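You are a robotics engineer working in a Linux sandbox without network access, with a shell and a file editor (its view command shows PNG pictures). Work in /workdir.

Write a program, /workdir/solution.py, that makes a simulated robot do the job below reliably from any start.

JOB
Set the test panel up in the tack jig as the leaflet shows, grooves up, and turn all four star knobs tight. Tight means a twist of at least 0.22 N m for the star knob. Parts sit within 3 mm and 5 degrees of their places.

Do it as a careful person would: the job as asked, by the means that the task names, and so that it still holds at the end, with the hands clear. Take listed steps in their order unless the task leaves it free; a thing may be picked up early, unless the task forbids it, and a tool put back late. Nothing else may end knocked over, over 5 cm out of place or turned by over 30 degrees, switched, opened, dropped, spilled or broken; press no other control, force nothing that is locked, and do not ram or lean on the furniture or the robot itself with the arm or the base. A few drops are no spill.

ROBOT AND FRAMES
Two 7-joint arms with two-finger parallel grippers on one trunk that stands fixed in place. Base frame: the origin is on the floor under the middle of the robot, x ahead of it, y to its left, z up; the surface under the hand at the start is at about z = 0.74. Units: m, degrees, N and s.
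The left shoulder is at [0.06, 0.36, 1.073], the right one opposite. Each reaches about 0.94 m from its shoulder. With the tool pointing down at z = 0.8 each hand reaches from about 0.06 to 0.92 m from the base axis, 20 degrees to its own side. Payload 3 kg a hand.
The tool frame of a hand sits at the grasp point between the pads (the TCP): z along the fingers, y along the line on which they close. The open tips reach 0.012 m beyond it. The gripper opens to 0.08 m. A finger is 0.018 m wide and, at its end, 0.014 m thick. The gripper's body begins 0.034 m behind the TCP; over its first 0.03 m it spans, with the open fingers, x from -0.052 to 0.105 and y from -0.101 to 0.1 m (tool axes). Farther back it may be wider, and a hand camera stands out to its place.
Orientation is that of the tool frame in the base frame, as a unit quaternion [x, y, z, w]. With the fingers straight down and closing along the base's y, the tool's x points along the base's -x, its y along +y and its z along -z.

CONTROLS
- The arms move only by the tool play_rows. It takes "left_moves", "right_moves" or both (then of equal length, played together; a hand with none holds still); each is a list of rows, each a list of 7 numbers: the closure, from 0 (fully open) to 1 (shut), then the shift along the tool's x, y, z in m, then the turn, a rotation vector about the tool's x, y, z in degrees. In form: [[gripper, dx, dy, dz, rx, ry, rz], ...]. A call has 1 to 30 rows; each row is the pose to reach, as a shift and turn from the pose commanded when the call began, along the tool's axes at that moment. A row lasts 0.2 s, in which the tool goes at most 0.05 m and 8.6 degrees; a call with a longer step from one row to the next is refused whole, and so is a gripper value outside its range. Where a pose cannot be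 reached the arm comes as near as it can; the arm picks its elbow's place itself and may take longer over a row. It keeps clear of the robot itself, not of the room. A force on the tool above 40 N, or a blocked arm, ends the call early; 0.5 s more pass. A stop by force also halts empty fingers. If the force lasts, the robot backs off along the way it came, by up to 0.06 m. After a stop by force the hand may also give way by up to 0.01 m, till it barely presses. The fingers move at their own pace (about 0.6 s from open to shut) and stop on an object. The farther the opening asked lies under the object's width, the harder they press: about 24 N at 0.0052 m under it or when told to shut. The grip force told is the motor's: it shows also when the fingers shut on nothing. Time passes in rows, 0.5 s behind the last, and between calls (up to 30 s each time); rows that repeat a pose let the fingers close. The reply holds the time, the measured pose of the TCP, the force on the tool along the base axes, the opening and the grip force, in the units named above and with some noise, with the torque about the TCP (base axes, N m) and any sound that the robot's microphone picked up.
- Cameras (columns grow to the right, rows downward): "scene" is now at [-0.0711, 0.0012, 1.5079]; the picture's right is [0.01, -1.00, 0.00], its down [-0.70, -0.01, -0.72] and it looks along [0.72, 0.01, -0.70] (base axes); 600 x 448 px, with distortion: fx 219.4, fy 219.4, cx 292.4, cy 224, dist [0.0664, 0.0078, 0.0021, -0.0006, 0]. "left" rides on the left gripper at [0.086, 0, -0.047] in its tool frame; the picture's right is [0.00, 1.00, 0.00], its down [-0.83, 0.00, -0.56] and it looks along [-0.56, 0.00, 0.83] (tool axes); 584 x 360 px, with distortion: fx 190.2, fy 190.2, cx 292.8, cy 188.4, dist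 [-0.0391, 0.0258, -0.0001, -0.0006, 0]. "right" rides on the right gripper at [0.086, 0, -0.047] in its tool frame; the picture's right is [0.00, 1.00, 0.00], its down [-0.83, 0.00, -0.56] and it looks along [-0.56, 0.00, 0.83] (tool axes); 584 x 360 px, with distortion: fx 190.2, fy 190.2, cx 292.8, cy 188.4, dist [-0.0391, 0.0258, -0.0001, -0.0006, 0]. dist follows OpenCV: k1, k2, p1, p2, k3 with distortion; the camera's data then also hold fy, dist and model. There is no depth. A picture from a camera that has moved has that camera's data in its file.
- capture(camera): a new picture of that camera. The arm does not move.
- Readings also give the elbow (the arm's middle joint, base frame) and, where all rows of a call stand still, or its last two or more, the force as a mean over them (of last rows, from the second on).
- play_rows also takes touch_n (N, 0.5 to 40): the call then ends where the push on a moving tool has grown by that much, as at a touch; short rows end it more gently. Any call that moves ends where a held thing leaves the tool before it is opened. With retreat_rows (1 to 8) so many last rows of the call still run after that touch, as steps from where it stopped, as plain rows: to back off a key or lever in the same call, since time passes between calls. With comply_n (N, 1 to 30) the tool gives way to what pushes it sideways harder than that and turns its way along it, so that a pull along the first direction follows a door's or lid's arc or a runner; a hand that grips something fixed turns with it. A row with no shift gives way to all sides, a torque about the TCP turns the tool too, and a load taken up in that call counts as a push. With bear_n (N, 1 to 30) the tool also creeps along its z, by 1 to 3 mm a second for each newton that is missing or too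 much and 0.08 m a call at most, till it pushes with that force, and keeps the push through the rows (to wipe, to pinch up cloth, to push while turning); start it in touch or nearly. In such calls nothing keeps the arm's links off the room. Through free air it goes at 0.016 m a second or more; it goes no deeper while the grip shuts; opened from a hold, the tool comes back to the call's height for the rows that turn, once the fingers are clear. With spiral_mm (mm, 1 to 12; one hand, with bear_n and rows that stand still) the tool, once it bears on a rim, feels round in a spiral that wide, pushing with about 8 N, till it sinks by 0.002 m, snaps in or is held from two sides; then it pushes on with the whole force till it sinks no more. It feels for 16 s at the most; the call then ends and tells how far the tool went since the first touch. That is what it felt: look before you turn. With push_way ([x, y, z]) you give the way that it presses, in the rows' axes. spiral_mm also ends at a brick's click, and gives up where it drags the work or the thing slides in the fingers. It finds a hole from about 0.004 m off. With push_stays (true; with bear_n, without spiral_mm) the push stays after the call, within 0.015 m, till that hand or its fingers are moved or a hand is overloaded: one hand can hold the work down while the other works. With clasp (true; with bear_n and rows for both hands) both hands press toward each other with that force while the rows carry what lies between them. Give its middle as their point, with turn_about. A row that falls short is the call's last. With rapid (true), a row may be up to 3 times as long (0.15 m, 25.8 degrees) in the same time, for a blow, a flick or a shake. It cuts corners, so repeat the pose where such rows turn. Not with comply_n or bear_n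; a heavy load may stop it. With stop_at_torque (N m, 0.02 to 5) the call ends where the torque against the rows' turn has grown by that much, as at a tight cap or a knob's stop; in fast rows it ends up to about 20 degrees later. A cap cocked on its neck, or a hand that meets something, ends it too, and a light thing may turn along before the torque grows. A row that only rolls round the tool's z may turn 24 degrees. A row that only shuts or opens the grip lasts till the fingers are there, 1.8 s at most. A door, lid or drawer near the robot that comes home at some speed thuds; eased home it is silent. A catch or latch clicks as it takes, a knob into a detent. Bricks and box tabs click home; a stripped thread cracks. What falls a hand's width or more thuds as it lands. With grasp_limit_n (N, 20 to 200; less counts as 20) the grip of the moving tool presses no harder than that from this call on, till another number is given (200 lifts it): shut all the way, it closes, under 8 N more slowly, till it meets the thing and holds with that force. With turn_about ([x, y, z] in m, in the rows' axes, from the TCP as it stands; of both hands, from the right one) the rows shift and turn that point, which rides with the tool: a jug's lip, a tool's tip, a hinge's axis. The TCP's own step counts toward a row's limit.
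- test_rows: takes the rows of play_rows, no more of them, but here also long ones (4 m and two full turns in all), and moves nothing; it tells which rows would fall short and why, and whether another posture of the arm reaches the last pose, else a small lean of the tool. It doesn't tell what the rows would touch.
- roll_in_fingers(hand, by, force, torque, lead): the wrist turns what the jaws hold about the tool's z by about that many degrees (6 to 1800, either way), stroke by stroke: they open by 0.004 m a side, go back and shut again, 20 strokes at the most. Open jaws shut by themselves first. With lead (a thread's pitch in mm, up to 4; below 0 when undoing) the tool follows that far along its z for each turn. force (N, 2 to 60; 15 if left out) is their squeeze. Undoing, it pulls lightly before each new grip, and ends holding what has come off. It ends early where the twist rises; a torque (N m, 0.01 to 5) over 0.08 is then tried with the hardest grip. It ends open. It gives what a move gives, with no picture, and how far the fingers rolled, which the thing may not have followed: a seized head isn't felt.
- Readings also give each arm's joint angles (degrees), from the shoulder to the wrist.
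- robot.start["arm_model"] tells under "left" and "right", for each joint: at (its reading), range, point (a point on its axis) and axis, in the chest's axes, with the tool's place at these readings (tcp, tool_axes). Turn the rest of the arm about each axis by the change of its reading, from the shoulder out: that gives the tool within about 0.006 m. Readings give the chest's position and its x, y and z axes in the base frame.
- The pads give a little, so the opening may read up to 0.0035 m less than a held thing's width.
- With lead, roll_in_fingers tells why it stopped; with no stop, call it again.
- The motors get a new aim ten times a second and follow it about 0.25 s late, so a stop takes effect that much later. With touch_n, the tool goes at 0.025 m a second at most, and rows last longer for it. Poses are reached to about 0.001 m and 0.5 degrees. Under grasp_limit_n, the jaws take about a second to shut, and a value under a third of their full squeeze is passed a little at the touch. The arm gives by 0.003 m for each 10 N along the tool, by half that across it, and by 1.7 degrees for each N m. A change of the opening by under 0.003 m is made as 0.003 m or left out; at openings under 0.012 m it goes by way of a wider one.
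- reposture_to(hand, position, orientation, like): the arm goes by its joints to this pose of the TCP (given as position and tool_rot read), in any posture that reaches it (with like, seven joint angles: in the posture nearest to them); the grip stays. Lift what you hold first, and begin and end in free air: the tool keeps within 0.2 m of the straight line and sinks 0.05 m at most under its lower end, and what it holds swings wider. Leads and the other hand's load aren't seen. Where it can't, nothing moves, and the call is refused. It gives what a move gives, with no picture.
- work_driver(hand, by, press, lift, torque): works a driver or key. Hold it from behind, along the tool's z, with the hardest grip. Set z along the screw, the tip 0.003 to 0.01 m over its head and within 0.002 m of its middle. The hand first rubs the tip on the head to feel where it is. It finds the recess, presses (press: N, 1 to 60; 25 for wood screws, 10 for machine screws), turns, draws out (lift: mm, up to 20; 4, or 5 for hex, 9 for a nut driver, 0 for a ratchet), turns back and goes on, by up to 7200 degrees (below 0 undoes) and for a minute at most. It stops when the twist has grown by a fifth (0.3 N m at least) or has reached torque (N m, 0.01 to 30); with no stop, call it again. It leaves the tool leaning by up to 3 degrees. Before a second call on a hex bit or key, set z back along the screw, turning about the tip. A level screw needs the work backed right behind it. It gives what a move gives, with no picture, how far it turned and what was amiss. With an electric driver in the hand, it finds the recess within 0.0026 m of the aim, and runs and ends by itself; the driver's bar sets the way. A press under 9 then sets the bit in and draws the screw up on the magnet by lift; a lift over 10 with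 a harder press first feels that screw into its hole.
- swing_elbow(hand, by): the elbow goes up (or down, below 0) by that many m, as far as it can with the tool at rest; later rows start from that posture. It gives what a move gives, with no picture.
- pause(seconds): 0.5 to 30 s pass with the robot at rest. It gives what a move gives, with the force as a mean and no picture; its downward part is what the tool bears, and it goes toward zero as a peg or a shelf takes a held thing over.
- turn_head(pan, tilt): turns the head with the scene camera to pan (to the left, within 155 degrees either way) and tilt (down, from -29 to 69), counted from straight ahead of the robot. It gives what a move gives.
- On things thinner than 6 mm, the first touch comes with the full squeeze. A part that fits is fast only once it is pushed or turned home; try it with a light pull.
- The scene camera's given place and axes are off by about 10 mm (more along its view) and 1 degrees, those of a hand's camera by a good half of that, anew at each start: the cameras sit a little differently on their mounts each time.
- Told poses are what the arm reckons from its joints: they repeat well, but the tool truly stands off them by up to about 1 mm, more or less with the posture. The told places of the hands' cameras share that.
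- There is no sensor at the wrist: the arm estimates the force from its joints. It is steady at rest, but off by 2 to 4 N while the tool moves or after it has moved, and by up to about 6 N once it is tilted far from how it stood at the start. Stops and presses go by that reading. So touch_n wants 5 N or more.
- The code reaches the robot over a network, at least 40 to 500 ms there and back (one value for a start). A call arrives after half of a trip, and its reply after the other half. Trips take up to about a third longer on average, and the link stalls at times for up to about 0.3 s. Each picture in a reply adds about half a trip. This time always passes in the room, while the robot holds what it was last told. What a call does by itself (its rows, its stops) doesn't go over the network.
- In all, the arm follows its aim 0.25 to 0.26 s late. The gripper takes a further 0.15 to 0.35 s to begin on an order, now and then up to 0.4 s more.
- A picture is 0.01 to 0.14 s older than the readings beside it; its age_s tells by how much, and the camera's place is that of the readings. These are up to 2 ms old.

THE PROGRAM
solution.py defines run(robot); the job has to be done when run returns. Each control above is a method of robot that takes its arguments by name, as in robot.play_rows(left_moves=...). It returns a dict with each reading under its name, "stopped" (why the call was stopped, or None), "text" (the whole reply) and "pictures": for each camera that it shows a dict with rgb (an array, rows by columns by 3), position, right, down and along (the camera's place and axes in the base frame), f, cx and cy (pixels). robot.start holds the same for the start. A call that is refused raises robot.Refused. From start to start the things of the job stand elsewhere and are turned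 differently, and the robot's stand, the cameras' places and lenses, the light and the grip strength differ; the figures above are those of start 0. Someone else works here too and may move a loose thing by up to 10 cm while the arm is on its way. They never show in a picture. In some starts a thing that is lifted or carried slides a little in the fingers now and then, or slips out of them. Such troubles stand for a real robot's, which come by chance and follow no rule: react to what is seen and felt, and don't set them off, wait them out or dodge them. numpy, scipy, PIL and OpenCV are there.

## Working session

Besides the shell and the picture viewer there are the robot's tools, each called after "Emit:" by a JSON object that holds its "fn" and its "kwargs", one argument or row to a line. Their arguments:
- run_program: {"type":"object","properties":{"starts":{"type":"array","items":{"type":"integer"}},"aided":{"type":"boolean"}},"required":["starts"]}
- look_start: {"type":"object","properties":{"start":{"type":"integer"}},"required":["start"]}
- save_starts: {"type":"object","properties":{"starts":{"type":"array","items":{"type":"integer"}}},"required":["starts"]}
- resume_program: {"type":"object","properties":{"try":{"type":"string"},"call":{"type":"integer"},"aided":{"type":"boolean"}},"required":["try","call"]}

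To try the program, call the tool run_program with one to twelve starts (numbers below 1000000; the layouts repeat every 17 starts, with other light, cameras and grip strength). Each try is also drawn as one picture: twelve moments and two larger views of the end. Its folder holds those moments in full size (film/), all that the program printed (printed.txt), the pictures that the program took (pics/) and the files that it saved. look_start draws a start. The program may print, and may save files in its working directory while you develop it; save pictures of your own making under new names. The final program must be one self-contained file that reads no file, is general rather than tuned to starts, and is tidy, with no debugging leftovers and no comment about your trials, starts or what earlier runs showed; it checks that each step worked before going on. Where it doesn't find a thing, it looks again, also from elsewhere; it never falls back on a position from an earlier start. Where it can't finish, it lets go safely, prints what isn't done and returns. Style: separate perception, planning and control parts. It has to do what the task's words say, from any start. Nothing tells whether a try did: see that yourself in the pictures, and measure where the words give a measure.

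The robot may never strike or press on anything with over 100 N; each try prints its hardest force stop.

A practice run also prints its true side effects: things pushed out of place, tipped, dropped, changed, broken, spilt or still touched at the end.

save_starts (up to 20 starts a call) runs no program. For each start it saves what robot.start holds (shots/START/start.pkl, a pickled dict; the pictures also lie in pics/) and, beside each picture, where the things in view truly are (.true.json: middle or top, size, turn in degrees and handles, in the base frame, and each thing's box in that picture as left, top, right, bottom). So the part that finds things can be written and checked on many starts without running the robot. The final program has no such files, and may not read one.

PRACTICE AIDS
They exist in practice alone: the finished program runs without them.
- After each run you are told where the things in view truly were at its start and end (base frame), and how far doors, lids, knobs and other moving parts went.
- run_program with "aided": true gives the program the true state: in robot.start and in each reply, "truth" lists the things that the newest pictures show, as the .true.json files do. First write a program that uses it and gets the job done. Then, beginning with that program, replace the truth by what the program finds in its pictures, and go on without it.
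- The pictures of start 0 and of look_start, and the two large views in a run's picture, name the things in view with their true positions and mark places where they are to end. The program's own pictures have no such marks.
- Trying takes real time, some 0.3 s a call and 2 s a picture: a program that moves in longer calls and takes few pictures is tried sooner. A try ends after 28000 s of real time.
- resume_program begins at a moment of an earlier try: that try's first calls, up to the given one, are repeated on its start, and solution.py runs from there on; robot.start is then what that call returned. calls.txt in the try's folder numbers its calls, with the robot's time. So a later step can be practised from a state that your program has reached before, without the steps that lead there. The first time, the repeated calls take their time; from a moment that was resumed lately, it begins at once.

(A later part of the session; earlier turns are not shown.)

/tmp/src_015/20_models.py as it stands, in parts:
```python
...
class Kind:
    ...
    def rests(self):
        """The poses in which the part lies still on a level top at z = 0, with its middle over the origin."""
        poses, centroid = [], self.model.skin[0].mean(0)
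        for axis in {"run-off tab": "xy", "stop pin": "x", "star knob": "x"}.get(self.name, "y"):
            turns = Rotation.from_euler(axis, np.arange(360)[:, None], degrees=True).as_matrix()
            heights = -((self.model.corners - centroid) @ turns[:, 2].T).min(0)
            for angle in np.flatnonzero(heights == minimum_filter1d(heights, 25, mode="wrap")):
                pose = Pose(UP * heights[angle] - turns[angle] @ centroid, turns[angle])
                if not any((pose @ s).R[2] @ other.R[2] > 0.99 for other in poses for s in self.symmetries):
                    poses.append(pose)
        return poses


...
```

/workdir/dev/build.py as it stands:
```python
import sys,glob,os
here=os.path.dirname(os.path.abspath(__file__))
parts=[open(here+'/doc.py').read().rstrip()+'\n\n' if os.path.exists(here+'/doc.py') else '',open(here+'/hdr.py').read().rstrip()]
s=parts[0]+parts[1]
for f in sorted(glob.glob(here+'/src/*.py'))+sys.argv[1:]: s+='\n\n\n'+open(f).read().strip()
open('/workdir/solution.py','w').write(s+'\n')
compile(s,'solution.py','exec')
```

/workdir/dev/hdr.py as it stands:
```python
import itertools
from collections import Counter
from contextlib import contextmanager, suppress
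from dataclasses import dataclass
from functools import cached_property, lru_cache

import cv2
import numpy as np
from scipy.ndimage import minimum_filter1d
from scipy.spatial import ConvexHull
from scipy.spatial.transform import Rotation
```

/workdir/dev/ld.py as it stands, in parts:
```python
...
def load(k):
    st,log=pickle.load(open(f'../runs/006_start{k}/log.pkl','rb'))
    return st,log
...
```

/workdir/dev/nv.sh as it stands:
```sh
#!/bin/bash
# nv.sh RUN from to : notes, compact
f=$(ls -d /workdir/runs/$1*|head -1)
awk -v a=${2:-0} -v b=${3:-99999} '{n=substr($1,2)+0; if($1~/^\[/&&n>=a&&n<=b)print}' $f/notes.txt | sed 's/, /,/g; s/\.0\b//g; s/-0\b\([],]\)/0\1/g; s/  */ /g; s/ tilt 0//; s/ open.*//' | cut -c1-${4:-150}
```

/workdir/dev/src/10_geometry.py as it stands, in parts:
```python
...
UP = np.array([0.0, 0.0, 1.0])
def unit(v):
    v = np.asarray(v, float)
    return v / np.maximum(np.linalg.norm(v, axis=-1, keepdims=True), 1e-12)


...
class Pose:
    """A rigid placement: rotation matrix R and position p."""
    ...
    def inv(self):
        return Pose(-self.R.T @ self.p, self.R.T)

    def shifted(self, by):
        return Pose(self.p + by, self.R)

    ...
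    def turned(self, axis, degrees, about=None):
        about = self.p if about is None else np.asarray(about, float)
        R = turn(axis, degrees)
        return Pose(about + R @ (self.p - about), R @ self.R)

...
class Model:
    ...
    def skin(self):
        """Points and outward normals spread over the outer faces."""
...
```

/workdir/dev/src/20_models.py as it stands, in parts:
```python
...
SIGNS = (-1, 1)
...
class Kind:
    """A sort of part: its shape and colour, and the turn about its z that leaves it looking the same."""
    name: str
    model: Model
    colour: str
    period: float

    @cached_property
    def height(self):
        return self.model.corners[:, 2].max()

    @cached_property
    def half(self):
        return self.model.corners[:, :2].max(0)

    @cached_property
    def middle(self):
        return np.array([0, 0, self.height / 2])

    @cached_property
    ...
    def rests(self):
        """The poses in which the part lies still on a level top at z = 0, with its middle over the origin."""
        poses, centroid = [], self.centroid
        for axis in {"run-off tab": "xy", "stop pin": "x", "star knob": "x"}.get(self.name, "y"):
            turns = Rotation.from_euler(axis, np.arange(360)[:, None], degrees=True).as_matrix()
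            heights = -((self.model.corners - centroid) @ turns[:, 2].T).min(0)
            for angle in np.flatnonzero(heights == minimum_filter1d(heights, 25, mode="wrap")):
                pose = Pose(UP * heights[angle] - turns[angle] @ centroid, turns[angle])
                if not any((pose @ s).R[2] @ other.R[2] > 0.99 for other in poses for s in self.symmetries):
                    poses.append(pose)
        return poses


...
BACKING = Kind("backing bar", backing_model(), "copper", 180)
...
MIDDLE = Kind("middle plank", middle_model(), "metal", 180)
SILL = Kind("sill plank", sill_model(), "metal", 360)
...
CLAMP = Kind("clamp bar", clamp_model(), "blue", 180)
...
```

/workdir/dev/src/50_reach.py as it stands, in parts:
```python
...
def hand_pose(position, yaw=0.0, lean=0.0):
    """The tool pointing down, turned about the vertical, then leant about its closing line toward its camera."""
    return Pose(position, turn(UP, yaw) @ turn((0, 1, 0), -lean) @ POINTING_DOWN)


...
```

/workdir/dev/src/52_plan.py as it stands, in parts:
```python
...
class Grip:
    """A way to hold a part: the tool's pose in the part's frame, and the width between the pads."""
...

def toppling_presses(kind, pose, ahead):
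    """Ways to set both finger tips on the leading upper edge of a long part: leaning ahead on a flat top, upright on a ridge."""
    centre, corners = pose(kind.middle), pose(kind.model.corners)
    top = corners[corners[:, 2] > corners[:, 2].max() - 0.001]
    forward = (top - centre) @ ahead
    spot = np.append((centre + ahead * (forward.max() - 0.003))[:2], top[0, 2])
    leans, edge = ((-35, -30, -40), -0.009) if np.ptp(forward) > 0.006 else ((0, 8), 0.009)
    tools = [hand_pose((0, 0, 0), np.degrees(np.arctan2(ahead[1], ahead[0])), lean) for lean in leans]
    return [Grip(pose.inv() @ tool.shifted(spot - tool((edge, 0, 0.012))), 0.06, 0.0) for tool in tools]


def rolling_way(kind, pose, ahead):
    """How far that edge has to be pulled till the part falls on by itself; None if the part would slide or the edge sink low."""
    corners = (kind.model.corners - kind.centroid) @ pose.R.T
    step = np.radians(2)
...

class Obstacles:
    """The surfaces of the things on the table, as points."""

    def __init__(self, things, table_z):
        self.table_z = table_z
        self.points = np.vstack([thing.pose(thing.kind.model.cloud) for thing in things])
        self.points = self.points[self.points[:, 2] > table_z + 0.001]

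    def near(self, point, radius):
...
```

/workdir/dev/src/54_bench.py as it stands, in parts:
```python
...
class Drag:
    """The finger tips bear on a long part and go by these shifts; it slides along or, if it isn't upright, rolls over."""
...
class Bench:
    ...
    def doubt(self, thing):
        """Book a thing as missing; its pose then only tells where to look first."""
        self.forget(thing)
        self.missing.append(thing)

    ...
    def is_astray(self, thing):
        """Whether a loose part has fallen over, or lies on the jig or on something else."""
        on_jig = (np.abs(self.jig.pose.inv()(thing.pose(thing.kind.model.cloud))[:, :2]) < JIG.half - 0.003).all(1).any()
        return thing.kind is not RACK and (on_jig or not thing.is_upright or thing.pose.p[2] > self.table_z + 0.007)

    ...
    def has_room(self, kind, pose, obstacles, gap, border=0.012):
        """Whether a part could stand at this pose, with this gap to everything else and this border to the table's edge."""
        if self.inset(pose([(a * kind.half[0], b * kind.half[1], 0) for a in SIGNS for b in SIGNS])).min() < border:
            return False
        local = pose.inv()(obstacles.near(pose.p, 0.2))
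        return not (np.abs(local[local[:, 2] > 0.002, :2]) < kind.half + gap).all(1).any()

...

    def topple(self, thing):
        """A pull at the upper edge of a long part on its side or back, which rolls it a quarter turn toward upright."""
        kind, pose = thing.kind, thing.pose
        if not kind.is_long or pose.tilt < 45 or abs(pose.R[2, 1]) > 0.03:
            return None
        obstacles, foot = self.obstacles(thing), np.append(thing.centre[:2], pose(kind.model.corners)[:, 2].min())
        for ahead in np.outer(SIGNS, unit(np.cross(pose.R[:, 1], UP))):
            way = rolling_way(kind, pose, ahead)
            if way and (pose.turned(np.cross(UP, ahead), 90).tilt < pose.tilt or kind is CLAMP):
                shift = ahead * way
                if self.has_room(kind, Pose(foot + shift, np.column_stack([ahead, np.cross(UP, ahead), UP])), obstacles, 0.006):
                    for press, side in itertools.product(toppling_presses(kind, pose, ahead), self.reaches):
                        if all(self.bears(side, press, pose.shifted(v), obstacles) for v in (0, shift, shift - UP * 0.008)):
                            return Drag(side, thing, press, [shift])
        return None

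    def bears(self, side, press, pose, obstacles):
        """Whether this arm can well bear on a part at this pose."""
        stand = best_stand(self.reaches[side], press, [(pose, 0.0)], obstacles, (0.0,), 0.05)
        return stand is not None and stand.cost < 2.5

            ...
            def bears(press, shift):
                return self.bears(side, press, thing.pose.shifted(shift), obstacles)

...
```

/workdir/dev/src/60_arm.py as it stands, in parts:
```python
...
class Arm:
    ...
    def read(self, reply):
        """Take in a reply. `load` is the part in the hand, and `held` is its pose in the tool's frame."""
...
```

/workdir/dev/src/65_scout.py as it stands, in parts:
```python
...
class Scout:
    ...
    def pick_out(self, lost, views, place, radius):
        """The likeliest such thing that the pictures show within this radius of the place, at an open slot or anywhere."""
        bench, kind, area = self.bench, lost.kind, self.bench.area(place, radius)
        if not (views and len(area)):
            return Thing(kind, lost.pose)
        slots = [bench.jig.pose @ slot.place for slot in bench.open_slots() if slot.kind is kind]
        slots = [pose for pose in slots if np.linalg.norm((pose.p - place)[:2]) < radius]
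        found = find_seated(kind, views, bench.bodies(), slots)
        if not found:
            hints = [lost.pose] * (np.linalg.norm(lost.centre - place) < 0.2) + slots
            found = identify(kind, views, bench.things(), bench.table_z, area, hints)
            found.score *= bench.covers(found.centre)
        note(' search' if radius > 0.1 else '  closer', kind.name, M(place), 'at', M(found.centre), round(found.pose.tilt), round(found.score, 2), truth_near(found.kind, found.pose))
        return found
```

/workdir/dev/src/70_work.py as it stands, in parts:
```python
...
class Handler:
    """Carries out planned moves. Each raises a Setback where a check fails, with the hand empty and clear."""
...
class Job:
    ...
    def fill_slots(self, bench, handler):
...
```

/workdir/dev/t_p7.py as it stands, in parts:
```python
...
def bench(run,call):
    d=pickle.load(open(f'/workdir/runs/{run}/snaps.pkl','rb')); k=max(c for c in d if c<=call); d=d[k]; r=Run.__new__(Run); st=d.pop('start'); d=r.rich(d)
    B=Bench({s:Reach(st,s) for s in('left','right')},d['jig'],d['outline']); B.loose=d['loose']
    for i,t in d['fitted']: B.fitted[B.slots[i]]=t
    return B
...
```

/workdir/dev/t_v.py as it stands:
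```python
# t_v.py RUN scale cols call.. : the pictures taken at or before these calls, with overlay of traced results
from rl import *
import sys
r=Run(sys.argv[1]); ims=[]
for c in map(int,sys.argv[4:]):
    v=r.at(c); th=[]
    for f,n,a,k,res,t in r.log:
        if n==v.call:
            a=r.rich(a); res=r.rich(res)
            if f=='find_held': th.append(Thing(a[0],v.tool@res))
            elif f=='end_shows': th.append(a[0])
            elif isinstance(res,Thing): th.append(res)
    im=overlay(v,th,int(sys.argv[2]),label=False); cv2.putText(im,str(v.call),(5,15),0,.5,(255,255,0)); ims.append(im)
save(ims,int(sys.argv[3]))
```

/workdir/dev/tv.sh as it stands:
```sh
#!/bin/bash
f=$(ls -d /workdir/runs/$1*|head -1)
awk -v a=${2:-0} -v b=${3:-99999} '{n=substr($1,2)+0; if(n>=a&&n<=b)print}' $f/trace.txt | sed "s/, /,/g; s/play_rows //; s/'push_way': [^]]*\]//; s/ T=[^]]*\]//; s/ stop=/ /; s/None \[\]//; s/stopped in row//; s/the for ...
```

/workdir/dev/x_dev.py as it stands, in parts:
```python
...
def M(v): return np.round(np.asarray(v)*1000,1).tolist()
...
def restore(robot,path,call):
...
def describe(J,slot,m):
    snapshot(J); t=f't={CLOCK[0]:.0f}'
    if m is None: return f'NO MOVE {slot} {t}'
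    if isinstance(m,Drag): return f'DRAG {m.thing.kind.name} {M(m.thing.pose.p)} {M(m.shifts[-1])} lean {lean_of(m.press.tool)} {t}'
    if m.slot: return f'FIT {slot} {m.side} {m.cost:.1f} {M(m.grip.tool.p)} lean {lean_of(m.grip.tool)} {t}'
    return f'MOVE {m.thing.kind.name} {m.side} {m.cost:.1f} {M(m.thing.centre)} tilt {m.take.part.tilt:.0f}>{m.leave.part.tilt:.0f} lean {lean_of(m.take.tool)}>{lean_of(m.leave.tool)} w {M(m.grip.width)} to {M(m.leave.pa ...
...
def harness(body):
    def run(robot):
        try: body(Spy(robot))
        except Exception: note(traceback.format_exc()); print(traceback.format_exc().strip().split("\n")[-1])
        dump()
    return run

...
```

```bash
cd /workdir/dev; python - <<'E'
p='src/52_plan.py'; s=open(p).read()
a=s.index("def toppling_presses"); b=s.index("class Obstacles")
s=s[:a]+'''def toppling_presses(kind, pose, ahead):
    """Ways to set both finger tips on the leading upper edge of a long part; none if a pull there would only slide it."""
    centre, corners = pose(kind.middle), pose(kind.model.corners)
    forward, heights = (corners - centre) @ ahead, corners[:, 2] - corners[:, 2].min()
    top, foot = forward[heights > heights.max() - 0.001], forward[heights < 0.001]
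    if heights.max() < max(0.75 * np.ptp(forward), 3 * (foot.max() - top.max())):
        return []
    spot = np.append((centre + ahead * (top.max() - 0.003))[:2], corners[:, 2].max())
    tools = [(hand_pose((0, 0, 0), np.degrees(np.arctan2(ahead[1], ahead[0])), lean), -0.009 if lean < 0 else 0.009)
             for lean in (-35, -30, -40, 0, 8) if lean >= 0 or np.ptp(top) > 0.006]
    return [Grip(pose.inv() @ tool.shifted(spot - tool((edge, 0, 0.012))), 0.06, 0.0) for tool, edge in tools]


'''+s[b:]
open(p,'w').write(s)

p='src/20_models.py'; s=open(p).read()
s=s.replace('''    @cached_property
    def centroid(self):
        return self.model.skin[0].mean(0)

''','')
s=s.replace("poses, centroid = [], self.centroid","poses, centroid = [], self.model.skin[0].mean(0)")
open(p,'w').write(s)

p='src/54_bench.py'; s=open(p).read()
a=s.index("    def topple("); b=s.index("    def bears(")
s=s[:a]+'''    def topple(self, thing):
        """A pull at the upper edge of a long part on its side or back, which rolls it a quarter turn toward upright."""
        kind, pose, heights = thing.kind, thing.pose, thing.pose(thing.kind.model.corners)[:, 2]
        if not kind.is_long or pose.tilt < 45 or abs(pose.R[2, 1]) > 0.03:
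            return None
        obstacles, foot = self.obstacles(thing), np.append(thing.centre[:2], heights.min())
        for ahead in np.outer(SIGNS, unit(np.cross(pose.R[:, 1], UP))):
            shift, forward = ahead * (np.ptp(heights) + 0.007), np.cross(UP, ahead)
            if ((pose.turned(forward, 90).tilt < pose.tilt or kind is CLAMP)
                    and self.has_room(kind, Pose(foot + shift, np.column_stack([ahead, forward, UP])), obstacles, 0.006)):
                for press, side in itertools.product(toppling_presses(kind, pose, ahead), self.reaches):
                    if all(self.bears(side, press, pose.shifted(v), obstacles) for v in (0, shift, shift - UP * 0.008)):
                        return Drag(side, thing, press, [shift])
        return None

'''+s[b:]
open(p,'w').write(s)
E
python build.py x_dev.py
cat > t_p8.py <<'E'
from t_p7 import *
for k in (BACKING,MIDDLE,SILL,CLAMP):
    for r in k.rests:
        print(k.name,round(r.tilt),np.round(r.R[2],2),[len(toppling_presses(k,r,np.array([s,0,0.]))) for s in SIGNS],[round(r.turned(np.cross(UP,(s,0,0)),90).tilt) for s in SIGNS])
for run,call in(('024_start43',776),('024_start43',790),('024_start44',1100)):
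    B=bench(run,call); print([(t.kind.name,M(t.centre),round(t.pose.tilt)) for t in B.loose if B.is_astray(t)])
    for t in B.loose:
        if B.is_astray(t): print(describe(None,B.topple(t)))
E
python t_p8.py | cut -c1-220; python -c "
import pickle;print(sorted(pickle.load(open('/workdir/runs/024_start44/snaps.pkl','rb'))))"; ./nv.sh 024_start44 765 786
```

```text
backing bar 0 [0. 0. 1.] [5, 5] [90, 90]
backing bar 90 [-1.  0.  0.] [5, 5] [0, 180]
backing bar 180 [-0.  0. -1.] [5, 5] [90, 90]
middle plank 0 [0. 0. 1.] [0, 0] [90, 90]
middle plank 180 [-0.  0. -1.] [0, 0] [90, 90]
sill plank 0 [0. 0. 1.] [0, 5] [90, 90]
sill plank 90 [-1.  0.  0.] [5, 0] [0, 180]
sill plank 149 [ 0.52  0.   -0.86] [2, 0] [121, 59]
sill plank 90 [ 1.  0. -0.] [5, 5] [180, 0]
sill plank 66 [0.91 0.   0.41] [2, 2] [156, 24]
clamp bar 0 [0. 0. 1.] [0, 0] [90, 90]
clamp bar 90 [-1.  0.  0.] [5, 5] [0, 180]
clamp bar 180 [-0.  0. -1.] [0, 0] [90, 90]
[('sill plank', [651.4, 276.2, 758.8], 180)]
DRAG sill plank [651.5, 276.2, 777.8] [-5.5, 45.1, -0.0] lean -35
[('sill plank', [654.9, 256.8, 754.6], 149)]
DRAG sill plank [656.1, 247.1, 770.9] [-6.2, 50.5, -0.0] lean -31
[('clamp bar', [725.4, 31.9, 807.9], 90), ('stop pin', [1004.2, 289.0, 750.9], 90)]
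[34, 53, 72, 86, 100, 116, 130, 146, 161, 179, 193, 228, 240, 248, 266, 292, 319, 327, 341, 357, 364, 381, 393, 418, 438, 449, 474, 493, 504, 529, 548, 566, 579, 595, 615, 627, 642, 658, 674, 689, 708, 719, 735, 744, 751, 777, 1035, 1128, 1216]
[769] sits the far right run-off tab 4 0.82 [-0.6,0.8,0] [0,0,0.1] true [0,0,-0.5] yaw 0
[769] sits the near right run-off tab 4 0.82 [-1.7,-0.3,0] [0,0,-0.1] true [0,0,-0.5] yaw 0
[769] review star knob 0.71 [-0.6,0.1,0] [0,0,1.7]
[769] review star knob 0.7 [-0.8,-0.1,0] [0,0,0.2]
[769] review pin rack 0.15 [0.3,2.2,0] [0,0,0.1]
[769] search clamp bar [772.4,-166.5,820.8] at [777.2,-183.1,765.9] 0 0.52 true [-0.2,0.1,2.1] yaw -0.7
[769] search pin rack [772.4,-166.5,820.8] at [766.1,-222.8,749.9] 0 0.34 
[777] sits the far right run-off tab 4 0.8 [-0.9,0.2,0] [0,0,0.2] true [0,0,-0.5] yaw 0
[777] sits the near right run-off tab 4 0.76 [-1.8,-0.1,0] [0,0,-0.3] true [0,0,-0.5] yaw 0
[777] review star knob 0.75 [-0.3,0.7,0] [0,0,-1.8]
[777] review star knob 0.67 [0,0,0] [0,0,0.3]
[777] review star knob 0.69 [-0.9,-1,0] [0,0,0.1]
[777] closer [766,-223.6,749.9] 0 0.55 
[777] FIT the near clamp bar right 0.4 [0,0.8,15.4] lean 10 t=2137
[779] sight 0.84 [0.1,-1,0] [0,0,0] true [-0.4,1.1,2.1] yaw -0.7
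[785] DROP clamp bar [700.6,30.4,862.7] 0
[786] SETBACK the clamp bar slipped out of the fingers/workdir/dev/t_p2.py:7: RuntimeWarning: invalid value encountered in arcsin
  def lean_of(T): return round(np.degrees(np.arcsin(T.R[2,0])))
Traceback (most recent call last):
  File "/workdir/dev/t_p8.py", line 8, in <module>
    if B.is_astray(t): print(describe(None,B.topple(t)))
                             ~~~~~~~~^^^^^^^^^^^^^^^^^^
  File "/workdir/dev/t_p2.py", line 10, in describe
    if isinstance(m,Drag): return f'DRAG {m.thing.kind.name} {M(m.thing.pose.p)} {M(m.shifts[-1])} lean {lean_of(m.press.tool)}'
                                                                                                         ~~~~~~~^^^^^^^^^^^^^^
  File "/workdir/dev/t_p2.py", line 7, in lean_of
    def lean_of(T): return round(np.degrees(np.arcsin(T.R[2,0])))
                           ~~~~~^^^^^^^^^^^^^^^^^^^^^^^^^^^^^^^^^
ValueError: cannot convert float NaN to integer
```

```bash
cd /workdir/dev; sed -i 's/np.arcsin(T.R\[2,0\])/np.arcsin(np.clip(T.R[2,0],-1,1))/' x_dev.py t_p2.py
cat > x_exp.py <<'E'
def body(robot):
    t=robot.start['time_s']
    if abs(t-2292)<15: J=restore(robot,'/workdir/runs/024_start43/snaps.pkl',776); n=11
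    else:
        J=restore(robot,'/workdir/runs/024_start44/snaps.pkl',777); CALLS[0]=786; n=17
        B=J.scout.bench; c=[x for x in B.loose if x.kind is CLAMP][0]; c.pose=Pose((.7006,.0295,.847)); B.doubt(c); J.crew.busy={'right'}
    B=J.scout.bench; B.slots[:]=B.slots[:n] if n==17 else B.slots[:9]
    J.fill_slots(B,Handler(J.crew,J.scout))
run=harness(body)
E
python build.py x_dev.py x_exp.py; sed -n '775,778p' /workdir/runs/024_start43/calls.txt | cut -c1-150; sed -n '784,788p' /workdir/runs/024_start44/calls.txt | cut -c1-150
```

```text
775 2291.8 s play_rows
776 2292.0 s capture
777 2304.9 s play_rows
778 2305.1 s capture
784 2163.8 s play_rows
785 2165.4 s play_rows
786 2167.1 s play_rows
787 2173.0 s play_rows
788 2178.2 s play_rows
```

Emit:
{"fn": "resume_program", "kwargs": {
  "try": "024_start43",
  "call": 776,
  "aided": true
}}

```text
start 43: the program ran to its end; ended at 2325 s after 14 calls; force stops 0; side effects: none; picture: runs/025_start43/film.png
truly, at the start (base frame, m): stop pin middle [0.739, -0.194, 0.77], turned -81.0 degrees; stop pin middle [0.747, -0.245, 0.77], turned -81.0 degrees; stop pin middle [0.754, -0.297, 0.77], turned -81.0 degrees; stop pin middle [0.762, -0.348, 0.77], turned -81.0 degrees; backing bar middle [0.557, 0.351, 0.747], turned -89.0 degrees; sill plank middle [0.898, 0.295, 0.759], turned -104.0 degrees; clamp bar middle [0.835, -0.262, 0.746], turned -90.0 degrees; backing bar middle [0.612, 0.297, 0.747], turned -91.0 degrees; sill plank middle [0.702, 0.368, 0.759], turned 97.0 degrees; clamp bar middle [0.912, -0.148, 0.746], turned -100.0 degrees; middle plank middle [0.794, 0.308, 0.751], turned -89.0 degrees; run-off tab middle [0.617, -0.15, 0.758], turned -93.0 degrees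; run-off tab middle [0.567, -0.173, 0.758], turned -72.0 degrees; run-off tab middle [0.574, -0.286, 0.758], turned -62.0 degrees; run-off tab middle [0.607, -0.4, 0.758], turned -68.0 degrees; star knob middle [0.678, -0.166, 0.753], turned 6.0 degrees
truly, at the end (base frame, m): stop pin middle [0.739, -0.194, 0.77], turned -82.0 degrees; stop pin middle [0.747, -0.245, 0.77], turned -82.0 degrees; stop pin middle [0.754, -0.297, 0.77], turned -82.0 degrees; stop pin middle [0.762, -0.348, 0.77], turned -82.0 degrees; backing bar middle [0.728, 0.05, 0.767], turned -90.0 degrees; sill plank middle [0.898, 0.295, 0.759], turned -104.0 degrees; clamp bar middle [0.835, -0.262, 0.746], turned -90.0 degrees; backing bar middle [0.782, 0.05, 0.767], turned 90.0 degrees; sill plank middle [0.655, 0.259, 0.755], turned -174.0 degrees; clamp bar middle [0.912, -0.148, 0.746], turned -100.0 degrees; middle plank middle [0.756, 0.049, 0.786], turned 90.0 degrees; run-off tab middle [0.733, 0.146, 0.778], turned 90.0 degrees; run-off tab middle [0.777, 0.146, 0.778], turned -90.0 degrees; run-off tab middle [0.777, -0.046, 0.778], turned 90.0 degrees; run-off tab middle [0.733, -0.046, 0.778], turned 90.0 degrees; star knob middle [0.678, -0.167, 0.753], turned 4.0 degrees
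TypeError: can't multiply sequence by non-int of type 'numpy.bool'
```

Emit:
{"fn": "resume_program", "kwargs": {
  "try": "024_start44",
  "call": 786,
  "aided": true
}}

```text
start 44: the program ran to its end; ended at 2195 s after 9 calls; force stops 1, the hardest at 40 N; side effects: none; picture: runs/026_start44/film.png
truly, at the start (base frame, m): stop pin middle [0.771, -0.146, 0.77], turned -94.0 degrees; stop pin middle [0.767, -0.197, 0.77], turned -94.0 degrees; stop pin middle [0.763, -0.249, 0.77], turned -94.0 degrees; stop pin middle [0.759, -0.301, 0.77], turned -94.0 degrees; backing bar middle [0.58, 0.323, 0.747], turned -100.0 degrees; sill plank middle [0.898, 0.308, 0.759], turned -84.0 degrees; clamp bar middle [0.821, -0.275, 0.746], turned -90.0 degrees; backing bar middle [0.646, 0.388, 0.747], turned -93.0 degrees; sill plank middle [0.712, 0.319, 0.759], turned 86.0 degrees; clamp bar middle [0.91, -0.193, 0.746], turned -86.0 degrees; middle plank middle [0.801, 0.306, 0.751], turned -80.0 degrees; run-off tab middle [0.583, -0.062, 0.758], turned -121.0 degrees; run-off tab middle [0.621, -0.225, 0.758], turned -78.0 degrees; run-off tab middle [0.595, -0.28, 0.758], turned -93.0 degrees; run-off tab middle [0.616, -0.365, 0.758], turned -55.0 degrees; star knob middle [0.657, -0.155, 0.753], turned -29.0 degrees
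truly, at the end (base frame, m): stop pin middle [0.839, 0.1, 0.768], turned 155.0 degrees; stop pin middle [0.671, 0.0, 0.768], turned 29.0 degrees; stop pin middle [0.671, 0.1, 0.768], turned 27.0 degrees; stop pin middle [0.839, 0.0, 0.768], turned 29.0 degrees; sill plank middle [0.803, 0.05, 0.794], turned -90.0 degrees; clamp bar middle [0.817, 0.05, 0.819], turned -90.0 degrees; sill plank middle [0.708, 0.051, 0.794], turned 90.0 degrees; clamp bar middle [0.725, 0.031, 0.808], turned -88.0 degrees; middle plank middle [0.755, 0.05, 0.786], turned -90.0 degrees; run-off tab middle [0.777, 0.146, 0.778], turned 90.0 degrees; run-off tab middle [0.733, 0.146, 0.778], turned 90.0 degrees; run-off tab middle [0.733, -0.046, 0.778], turned -90.0 degrees; run-off tab middle [0.777, -0.046, 0.778], turned 90.0 degrees; star knob middle [0.655, -0.157, 0.753], turned -28.0 degrees; star knob middle [0.683, -0.233, 0.753], turned -3.0 degrees; star knob middle [0.686, -0.304, 0.753], turned 18.0 degrees
TypeError: can't multiply sequence by non-int of type 'numpy.bool'
```

```bash
cd /workdir/dev; python - <<'E'
p='src/65_scout.py'; s=open(p).read()
s=s.replace("""            hints = [lost.pose] * (np.linalg.norm(lost.centre - place) < 0.2) + slots
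""","""            hints = [lost.pose, *slots] if np.linalg.norm(lost.centre - place) < 0.2 else slots
""")
open(p,'w').write(s)
E
./tv.sh 025 0 9999 170 | head -8; ./nv.sh 025 | head; ./tv.sh 026 0 9999 250; grep -n "force\b.*40\|above 40\|overload" /workdir/runs/024_start44/trace.txt | cut -c1-300 | head; python t_v.py 025 1 2 783 785 788 790
```

```text
[777] t=2296.5 left n=16 p=[649.3,297.8,843.6] F=[-0.6,-0.5,2.2] open=0.06 grip=0.1 j=[-24,31,24,118,39,37,62] 
[779] t=2298.4 left n=4 p=[649.1,297.5,800.9] F=[-1.1,-0.7,2.4] open=0.06 grip=0.0 j=[-23,36,24,117,40,34,59] 
[780] t=2300.5 left n=7 {'touch_n': 7} p=[648.8,297.6,792.3] F=[-0.4,-0.2,3.7] open=0.06 grip=0.1 j=[-23,38,24,117,40,33,58]  7 (left): touch
[781] t=2303.4 left n=11 {'bear_n': 18,} p=[642.9,342.5,774.6] F=[-0.8,-0.7,2.0] open=0.06 grip=0.0 j=[-26,39,22,116,40,34,54] 
[782] t=2305.5 left n=7 p=[643.6,342.3,824.3] F=[-1.4,-0.4,0.9] open=0.06 grip=0.1 j=[-26,32,22,118,39,39,57] 
[783] t=2309.6 left n=15 p=[645.7,321.1,874.8] F=[0.0,-0.4,0.8] open=0.08 grip=0.0 j=[-2,23,6,119,-4,38,73] 
[785] t=2314.0 left n=17 p=[645.5,321.0,874.9] F=[0.8,-0.5,0.6] open=0.08 grip=0.1 j=[-13,21,16,127,-14,24,10] 
[787] t=2319.1 left n=20 p=[645.2,321.6,874.3] F=[0.9,-0.8,1.2] open=0.08 grip=0.1 j=[-30,27,34,119,-24,41,-74] 
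[776] DRAG sill plank [651.5,276.2,777.8] [-5.5,45.1,0] lean -35 t=0
[790] Traceback (most recent call last):
[787] t=2173.0 right n=21 p=[640.6,-539.6,931.7] F=[-3.1,-0.2,-0.5] open=0.0796 grip=0.0 j=[-5,20,-13,114,6,47,-22] 
[788] t=2178.2 left n=22 p=[699.8,29.0,874.9] F=[-0.5,-1.1,-0.3] open=0.08 grip=0.1 j=[26,43,2,84,-2,53,71] 
[790] t=2182.8 left n=17 p=[700.9,29.6,874.8] F=[-0.9,-1.4,-1.1] open=0.08 grip=0.0 j=[15,40,14,94,-14,37,8] 
[792] t=2188.5 left n=23 p=[700.4,29.7,874.7] F=[-1.0,-0.5,0.3] open=0.08 grip=0.0 j=[5,48,30,83,-26,56,-76] 
[794] t=2194.8 left n=26 p=[700.2,29.4,875.0] F=[-2.5,-0.4,-0.8] open=0.08 grip=0.1 j=[-10,47,41,99,-53,31,-148] 
529:[742] t=2045.9 play_rows right n=30 {'bear_n': 18, 'push_way': [-0.5007263806234465, 0.00027614469982270226, 0.8656055773225168]} p=[914.5, -194.3, 767.4] F=[-2.6, 0.2, 0.3] T=[-0.04, -0.36, 0.27] open=0.0597 grip=0.3 j=[2, 82, 21, 42, -39, 30, -155] stop=stopped in row 4 (right hand): the force
```

View /workdir/runs/025_start43/film.png

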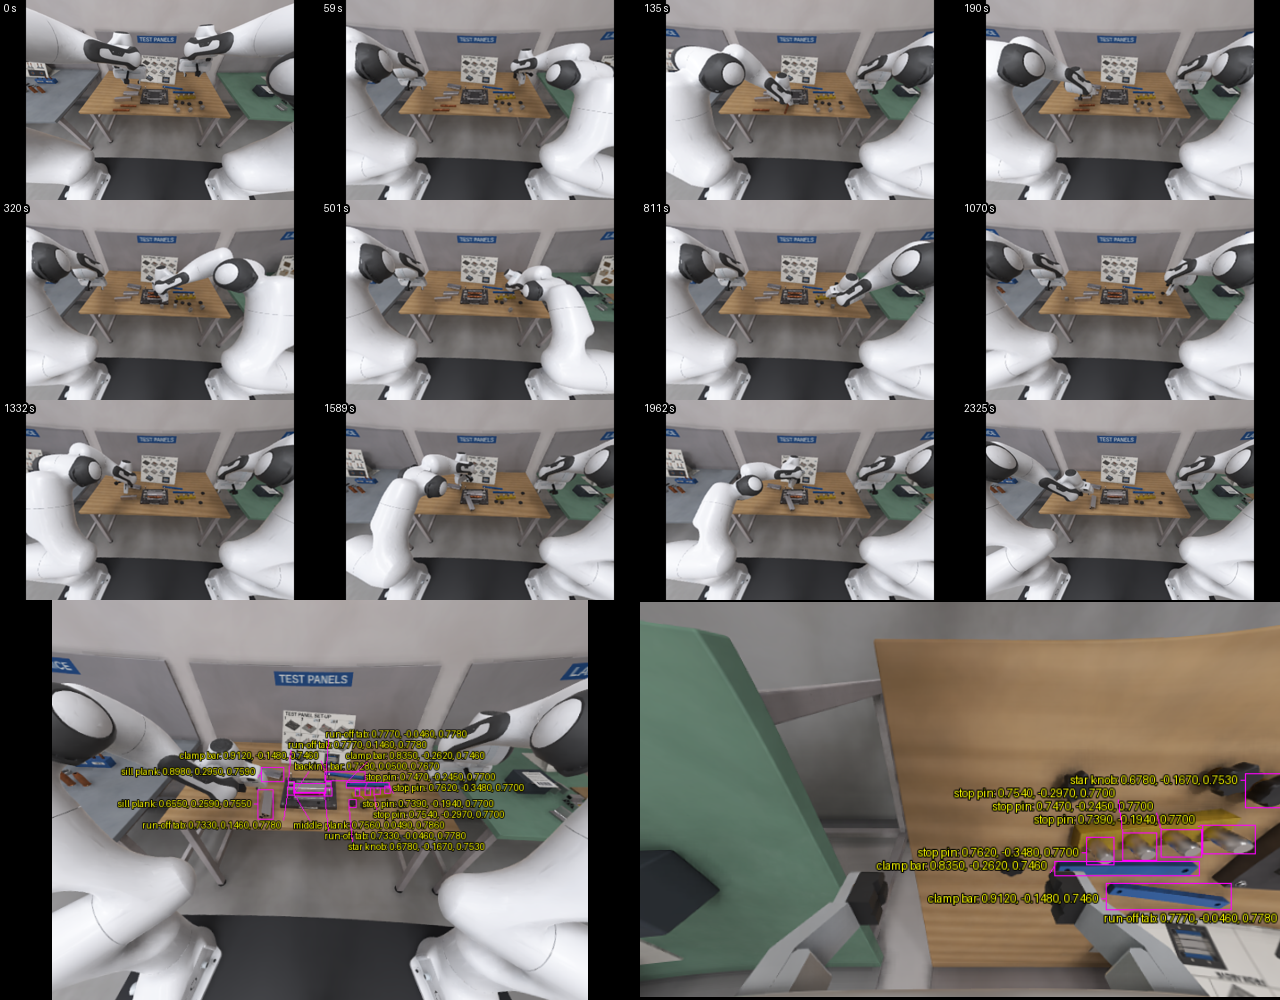

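```bash
cd /workdir/dev; python - <<'E'
p='src/52_plan.py'; s=open(p).read()
s=s.replace("for lean in (-35, -30, -40, 0, 8) if lean >= 0 or np.ptp(top) > 0.006]","for lean in (-35, -30, -40, 0, 8, 16) if lean >= 0 or 0.006 < np.ptp(top) < 0.02]")
open(p,'w').write(s)
E
python build.py x_dev.py x_exp.py; ./tv.sh 024_start44 738 750 200; ./nv.sh 024_start44 735 751; grep "^\[742" /workdir/runs/024_start44/trace.txt | cut -c300-; grep -h "force on the tool" /workdir/runs/02[24]*/trace.txt | grep -v "touch_n" | cut -c1-140
```

```text
[738] t=2040.5 right n=10 p=[911.6,-192.1,816.6] F=[-2.6,1.6,-1.2] open=0.0597 grip=0.0 j=[-1,73,22,52,-40,31,-153] 
[740] t=2042.5 right n=4 p=[910.6,-193.8,774.8] F=[-2.4,1.3,-2.7] open=0.0597 grip=0.1 j=[1,79,21,46,-40,29,-154] 
[741] t=2044.4 right n=7 {'touch_n': 7} p=[911.0,-194.3,767.3] F=[-2.0,1.2,-2.2] open=0.0597 grip=0.1 j=[1,81,21,44,-39,30,-155]  6 (right): touch
[742] t=2045.9 right n=30 {'bear_n': 18,} p=[914.5,-194.3,767.4] F=[-2.6,0.2,0.3] open=0.0597 grip=0.3 j=[2,82,21,42,-39,30,-155]  4 (right): the force on the tool passed its limit at 40 N (the readin
[743] t=2048.0 right n=7 p=[913.8,-194.7,816.1] F=[-1.7,0.7,-1.9] open=0.0597 grip=0.2 j=[0,74,21,51,-40,30,-154] 
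[745] t=2050.8 right n=5 p=[912.1,-194.0,816.5] F=[-2.8,1.3,-1.3] open=0.0597 grip=0.0 j=[-1,73,22,52,-39,31,-154] 
[747] t=2052.7 right n=4 p=[912.0,-193.5,774.8] F=[-3.6,1.1,-1.6] open=0.0597 grip=0.1 j=[1,80,21,45,-39,30,-156] 
[748] t=2054.9 right n=7 {'touch_n': 7} p=[913.0,-193.2,767.5] F=[-1.7,1.3,-0.5] open=0.0597 grip=0.0 j=[2,82,21,42,-38,30,-156]  7 (right): touch
[749] t=2061.7 right n=30 {'bear_n': 18,} p=[830.2,-319.8,767.2] F=[5.1,1.0,19.7] open=0.0597 grip=0.0 j=[-12,59,13,86,-46,7,-148] 
[750] t=2063.8 right n=7 p=[825.6,-320.2,803.3] F=[-1.2,1.3,-0.2] open=0.0597 grip=0.1 j=[-14,54,17,90,-45,10,-150] 
[735] sits the far clamp bar 1 0.93 [0.8,0.5,0] [0,0,0] true [0.5,0,0] yaw 0
[735] DRAG clamp bar [909.5,-192,739.9] [-87.3,-126.5,0] lean 30 t=2025
[739] sight 0.63 [-0.5,-2.1,0] [0,0,-0.2] true [0.9,1.1,0.1] yaw 0.2
[744] dragged 0.57 [-1.5,0.6,0] [0,0,0.4]
[744] DRAG clamp bar [911.2,-193.9,739.9] [-86.9,-126.7,0] lean 30 t=2048
[746] sight 0.55 [-0.3,0.1,0] [0,0,0] true [1.1,0.9,0.1] yaw -0.2
[751] dragged 0.73 [-1.7,3,0] [0,0,-0.6]
[751] FIT the near clamp bar right 0.4 [0,0.8,15.4] lean 10 t=2064
 the tool passed its limit at 40 N (the readings are from after the stop); the commanded pose is now the measured one []
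[742] t=2045.9 play_rows right n=30 {'bear_n': 18, 'push_way': [-0.5007263806234465, 0.00027614469982270226, 0.8656055773225168]} p=[914.5, 
```

Emit:
{"fn": "resume_program", "kwargs": {
  "try": "024_start43",
  "call": 776,
  "aided": true
}}

```text
start 43: the program ran to its end; ended at 2540 s after 92 calls; force stops 0; side effects: none; picture: runs/027_start43/film.png
truly, at the start (base frame, m): stop pin middle [0.739, -0.194, 0.77], turned -81.0 degrees; stop pin middle [0.747, -0.245, 0.77], turned -81.0 degrees; stop pin middle [0.754, -0.297, 0.77], turned -81.0 degrees; stop pin middle [0.762, -0.348, 0.77], turned -81.0 degrees; backing bar middle [0.557, 0.351, 0.747], turned -89.0 degrees; sill plank middle [0.898, 0.295, 0.759], turned -104.0 degrees; clamp bar middle [0.835, -0.262, 0.746], turned -90.0 degrees; backing bar middle [0.612, 0.297, 0.747], turned -91.0 degrees; sill plank middle [0.702, 0.368, 0.759], turned 97.0 degrees; clamp bar middle [0.912, -0.148, 0.746], turned -100.0 degrees; middle plank middle [0.794, 0.308, 0.751], turned -89.0 degrees; run-off tab middle [0.617, -0.15, 0.758], turned -93.0 degrees; run-off tab middle [0.567, -0.173, 0.758], turned -72.0 degrees; run-off tab middle [0.574, -0.286, 0.758], turned -62.0 degrees; run-off tab middle [0.607, -0.4, 0.758], turned -68.0 degrees; star knob middle [0.678, -0.166, 0.753], turned 6.0 degrees
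truly, at the end (base frame, m): stop pin middle [0.739, -0.194, 0.77], turned -82.0 degrees; stop pin middle [0.747, -0.245, 0.77], turned -82.0 degrees; stop pin middle [0.754, -0.297, 0.77], turned -82.0 degrees; stop pin middle [0.762, -0.348, 0.77], turned -82.0 degrees; sill plank middle [0.802, 0.049, 0.794], turned -90.0 degrees; clamp bar middle [0.835, -0.262, 0.746], turned -90.0 degrees; sill plank middle [0.707, 0.05, 0.794], turned 90.0 degrees; clamp bar middle [0.912, -0.148, 0.746], turned -100.0 degrees; middle plank middle [0.754, 0.049, 0.786], turned 90.0 degrees; run-off tab middle [0.733, 0.146, 0.778], turned 90.0 degrees; run-off tab middle [0.777, 0.146, 0.778], turned -90.0 degrees; run-off tab middle [0.777, -0.046, 0.779], turned 90.0 degrees; run-off tab middle [0.733, -0.046, 0.778], turned 90.0 degrees; star knob middle [0.678, -0.167, 0.753], turned 4.0 degrees; star knob middle [0.663, -0.221, 0.753], turned -8.0 degrees; star knob middle [0.814, -0.461, 0.753], turned 179.0 degrees
Setback: the sill plank slipped out of the fingers
```

Emit:
{"fn": "resume_program", "kwargs": {
  "try": "024_start44",
  "call": 786,
  "aided": true
}}

```text
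start 44: the program ran to its end; ended at 2384 s after 48 calls; force stops 0; side effects: none; picture: runs/028_start44/film.png
truly, at the start (base frame, m): stop pin middle [0.771, -0.146, 0.77], turned -94.0 degrees; stop pin middle [0.767, -0.197, 0.77], turned -94.0 degrees; stop pin middle [0.763, -0.249, 0.77], turned -94.0 degrees; stop pin middle [0.759, -0.301, 0.77], turned -94.0 degrees; backing bar middle [0.58, 0.323, 0.747], turned -100.0 degrees; sill plank middle [0.898, 0.308, 0.759], turned -84.0 degrees; clamp bar middle [0.821, -0.275, 0.746], turned -90.0 degrees; backing bar middle [0.646, 0.388, 0.747], turned -93.0 degrees; sill plank middle [0.712, 0.319, 0.759], turned 86.0 degrees; clamp bar middle [0.91, -0.193, 0.746], turned -86.0 degrees; middle plank middle [0.801, 0.306, 0.751], turned -80.0 degrees; run-off tab middle [0.583, -0.062, 0.758], turned -121.0 degrees; run-off tab middle [0.621, -0.225, 0.758], turned -78.0 degrees; run-off tab middle [0.595, -0.28, 0.758], turned -93.0 degrees; run-off tab middle [0.616, -0.365, 0.758], turned -55.0 degrees; star knob middle [0.657, -0.155, 0.753], turned -29.0 degrees
truly, at the end (base frame, m): stop pin middle [0.67, 0.0, 0.768], turned 30.0 degrees; stop pin middle [0.67, 0.1, 0.768], turned 27.0 degrees; stop pin middle [0.84, 0.0, 0.768], turned 35.0 degrees; sill plank middle [0.803, 0.049, 0.794], turned -89.0 degrees; clamp bar middle [0.817, 0.05, 0.819], turned -90.0 degrees; sill plank middle [0.706, 0.051, 0.794], turned 90.0 degrees; clamp bar middle [0.717, 0.032, 0.803], turned -91.0 degrees; middle plank middle [0.756, 0.049, 0.786], turned -89.0 degrees; run-off tab middle [0.777, 0.146, 0.778], turned 90.0 degrees; run-off tab middle [0.733, 0.146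, 0.778], turned 89.0 degrees; run-off tab middle [0.733, -0.046, 0.778], turned -90.0 degrees; run-off tab middle [0.777, -0.046, 0.778], turned 90.0 degrees; star knob middle [0.655, -0.157, 0.753], turned -28.0 degrees; star knob middle [0.683, -0.233, 0.753], turned -3.0 degrees; star knob middle [0.686, -0.304, 0.753], turned 18.0 degrees; star knob middle [0.683, -0.411, 0.753], turned -2.0 degrees
<run_path>.Setback: the near clamp bar couldn't be fitted
```

```bash
cd /workdir/dev; ./nv.sh 027 0 9999 130 | grep -v "sits\|review\|slide\|held"; ./nv.sh 028 0 9999 130| grep -v "review\|slide\|held"; ./tv.sh 028 795 803 170
```

```text
[776] DRAG sill plank [651.5,276.2,777.8] [-5.5,45.1,0] lean 0 t=0
[790] search sill plank [646,321.3,758.8] at [647.9,313.9,764.9] 90 0.43 true [0.1,1.1,0.1] yaw -0.7 tilt 90
[790] DRAG sill plank [645.7,332.8,764.9] [-6.7,56.6,0] lean 55 t=2322
[805] search sill plank [641.2,371.5,764.9] at [642.7,358.8,758.9] 0 0.55 true [0.3,1.2,0.1] yaw -0.7
[805] FIT the near sill plank left 0 [14,0.6,37.4] lean 10 t=2372
[808] sight 0.8 [0.2,0.1,0] [0,0,0] true [0.2,1.4,0.1] yaw -0.7
[814] SETBACK the sill plank slipped out of the fingers
[822] search sill plank [598.9,268.3,782.1] at [602.2,286.2,758.9] 0 0.52 true [0.8,0.8,0.1] yaw -0.3
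[822] FIT the near sill plank left 0 [14,0.6,37.4] lean 10 t=2423
[825] sight 0.82 [0.2,0.7,0] [0,0,0] true [0.2,1.3,0.1] yaw -0.3
[834] lower [0.7,0.7,19.8] [ 0.7 0.2 -1.4]
[835] firm [0,-0.4,11.9] [-0.7 0.6 -0.2]
[839] lower [0,0,0.6] [ 0.7 0. -0.9]
[844] DRAG sill plank [897.1,294.8,739.9] [-81.7,19.7,0] lean 24 t=2482
[846] sight 0.74 [0.6,-1.4,0] [0,0,-0.7] true [0.6,1.7,0.1] yaw 0.3
[851] dragged 0.89 [-3.2,-0.6,0] [0,0,-0.2]
[851] FIT the far sill plank left 2 [14,1,38] lean 16 t=2500
[854] sight 0.76 [1.2,1.2,0] [0,0,0.4] true [-1.2,1.1,0.1] yaw -0.9
[863] lower [0.3,0.2,0.7] [-0.4 0.7 -0.4]
[795] search clamp bar [700.6,29.5,853] at [725.3,32,807.9] 90 0.42 true [-0.3,-1,0.1] yaw 0.3 tilt 90
[795] sits the far left run-off tab 4 0.82 [0.4,-0.4,0] [0,0,-0.1] true [0,0,-0.5] yaw 0
[795] sits the far right run-off tab 4 0.68 [0.8,0.5,0] [0,0,-0.2] true [0,0,-0.5] yaw 0
[795] sits the middle plank 4 0.7 [0.8,0.1,0] [0,0,0.2] true [0,0,0] yaw 0
[795] sits the near left stop pin 4 0.41 [-0.1,-0.6,0] [0,0,-6.8] true [0.5,0,-1.5] yaw -9
[795] sits the near right stop pin 4 0.45 [0.3,0.1,0] [0,0,5.8] true [0.5,0,-1.5] yaw -7
[795] sits the far clamp bar 4 0.87 [1.1,0.4,0] [0,0,0.1] true [0.5,0,0] yaw 0
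[795] DRAG clamp bar [719.4,31.8,807.9] [29,0.9,0] lean -90 t=2195
[810] search clamp bar [754,30.7,807.9] at [716.9,32.3,802.9] 0 0.42 true [0.1,-0.3,0.1] yaw 0.4 tilt 180
[810] sits the far left run-off tab 4 0.74 [0.3,0.4,0] [0,0,1] true [0,0,-0.5] yaw 0
[810] sits the far right run-off tab 4 0.71 [0.2,-0.3,0] [0,0,-0.3] true [0,0,-0.5] yaw 0
[810] sits the near right run-off tab 4 0.74 [-0.2,-0.2,0] [0,0,-0.4] true [0,0,-0.5] yaw 0
[810] sits the middle plank 4 0.77 [1.3,-0.4,0] [0,0,0.5] true [1,-1,0] yaw 1
[810] sits the far left stop pin 4 0.52 [-0.5,-0.4,0] [0,0,0.1] true [-0.5,0,-1.5] yaw -7
[810] sits the far right stop pin 4 0.52 [-0.2,0.6,0] [0,0,-2] true [0.5,0,-1.5] yaw -1
[810] sits the near right stop pin 4 0.44 [0,-0.6,0] [0,0,4.9] true [-0.5,0,-1.5] yaw -6 tilt 1
[810] sits the far clamp bar 4 0.88 [1.1,0.3,0] [0,0,0] true [0.5,0,0] yaw 0
[810] NO MOVE the near clamp bar t=2241
[818] search clamp bar [716.9,32.3,802.9] at [716.9,32.3,802.9] 0 0.41 true [0.1,-0.3,0.1] yaw 0.4 tilt 180
[818] sits the far left run-off tab 4 0.79 [0.5,0.5,0] [0,0,1] true [0,0,-0.5] yaw 0
[818] sits the far right run-off tab 4 0.66 [0.4,-0.3,0] [0,0,-0.6] true [0,0,-0.5] yaw 0
[818] sits the near right run-off tab 4 0.76 [0.1,-0.2,0] [0,0,0] true [0,0,-0.5] yaw 0
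[818] sits the middle plank 4 0.72 [1.5,-0.5,0] [0,0,0.6] true [1,-1,0] yaw 1
[818] sits the near left stop pin 4 0.4 [-0.1,-0.2,0] [0,0,3.5] true [-0.5,0,-1.5] yaw -9
[818] sits the near right stop pin 4 0.46 [-0.2,-0.3,0] [0,0,5.9] true [-0.5,0,-1.5] yaw -6 tilt 1
[818] sits the far clamp bar 4 0.87 [1.3,0.2,0] [0,0,0.1] true [0.5,0,0] yaw 0
[818] NO MOVE the near clamp bar t=2288
[826] search clamp bar [716.9,32.3,802.9] at [716.9,32.3,802.9] 0 0.42 true [0.1,-0.3,0.1] yaw 0.4 tilt 180
[826] sits the far left run-off tab 4 0.78 [0.4,0.2,0] [0,0,0.7] true [0,0,-0.5] yaw 0
[826] sits the far right run-off tab 4 0.66 [0.5,-0.3,0] [0,0,-0.6] true [0,0,-0.5] yaw 0
[826] sits the near right run-off tab 4 0.75 [0.1,-0.3,0] [0,0,0] true [0,0,-0.5] yaw 0
[826] sits the middle plank 4 0.72 [1.6,-0.7,0] [0,0,0.6] true [1,-1,0] yaw 1
[826] sits the near left stop pin 4 0.42 [-0.3,-0.4,0] [0,0,7.7] true [-0.5,0,-1.5] yaw -9
[826] sits the near right stop pin 4 0.48 [-0.3,-0.3,0] [0,0,5.9] true [-0.5,0,-1.5] yaw -6 tilt 1
[826] sits the far clamp bar 4 0.85 [1.3,0.1,0] [0,0,0.1] true [0.5,0,0] yaw 0
[826] NO MOVE the near clamp bar t=2337
[834] search clamp bar [716.9,32.3,802.9] at [716.9,32.3,802.9] 0 0.43 true [0.1,-0.3,0.1] yaw 0.4 tilt 180
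[834] sits the far left run-off tab 4 0.78 [0.5,0.4,0] [0,0,0.9] true [0,0,-0.5] yaw 0
[834] sits the far right run-off tab 4 0.67 [0.4,-0.4,0] [0,0,-0.6] true [0,0,-0.5] yaw 0
[834] sits the near right run-off tab 4 0.74 [0.1,-0.3,0] [0,0,0.1] true [0,0,-0.5] yaw 0
[834] sits the middle plank 4 0.71 [1.5,-0.6,0] [0,0,0.6] true [1,-1,0] yaw 1
[834] sits the near left stop pin 4 0.43 [-0.3,-0.6,0] [0,0,-0.5] true [-0.5,0,-1.5] yaw -9
[834] sits the near right stop pin 4 0.47 [-0.4,-0.2,0] [0,0,6.4] true [-0.5,0,-1.5] yaw -6 tilt 1
[834] sits the far clamp bar 4 0.85 [1.3,0.1,0] [0,0,0.1] true [0.5,0,0] yaw 0
[834] Traceback (most recent call last):
[796] t=2210.6 left n=24 p=[726.1,31.7,878.9] F=[-2.1,1.0,-0.7] open=0.0601 grip=0.1 j=[12,46,18,83,-17,48,-23] 
[797] t=2213.9 left n=13 p=[737.3,31.7,881.3] F=[-0.2,-0.5,-0.1] open=0.0601 grip=0.0 j=[19,50,9,72,-8,59,31] 
[799] t=2216.0 left n=4 p=[736.9,32.7,838.9] F=[-1.0,-0.3,1.6] open=0.0601 grip=0.0 j=[20,53,9,72,-9,55,31] 
[800] t=2218.1 left n=7 {'touch_n': 7} p=[738.0,32.4,830.9] F=[-1.2,-1.1,0.2] open=0.0597 grip=0.0 j=[20,54,8,71,-9,55,32]  7 (left): touch
[801] t=2220.7 left n=9 {'bear_n': 18,} p=[766.0,31.1,809.0] F=[-9.9,1.2,18.4] open=0.0597 grip=0.0 j=[20,64,8,58,-8,59,30] 
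[802] t=2222.8 left n=7 p=[766.4,33.0,847.9] F=[-2.5,-1.6,-1.7] open=0.0601 grip=0.2 j=[20,59,8,59,-8,62,30] 
[803] t=2226.0 left n=12 p=[754.1,31.1,885.4] F=[-1.4,-0.9,-0.8] open=0.08 grip=0.0 j=[24,53,1,65,-1,62,70] 
```

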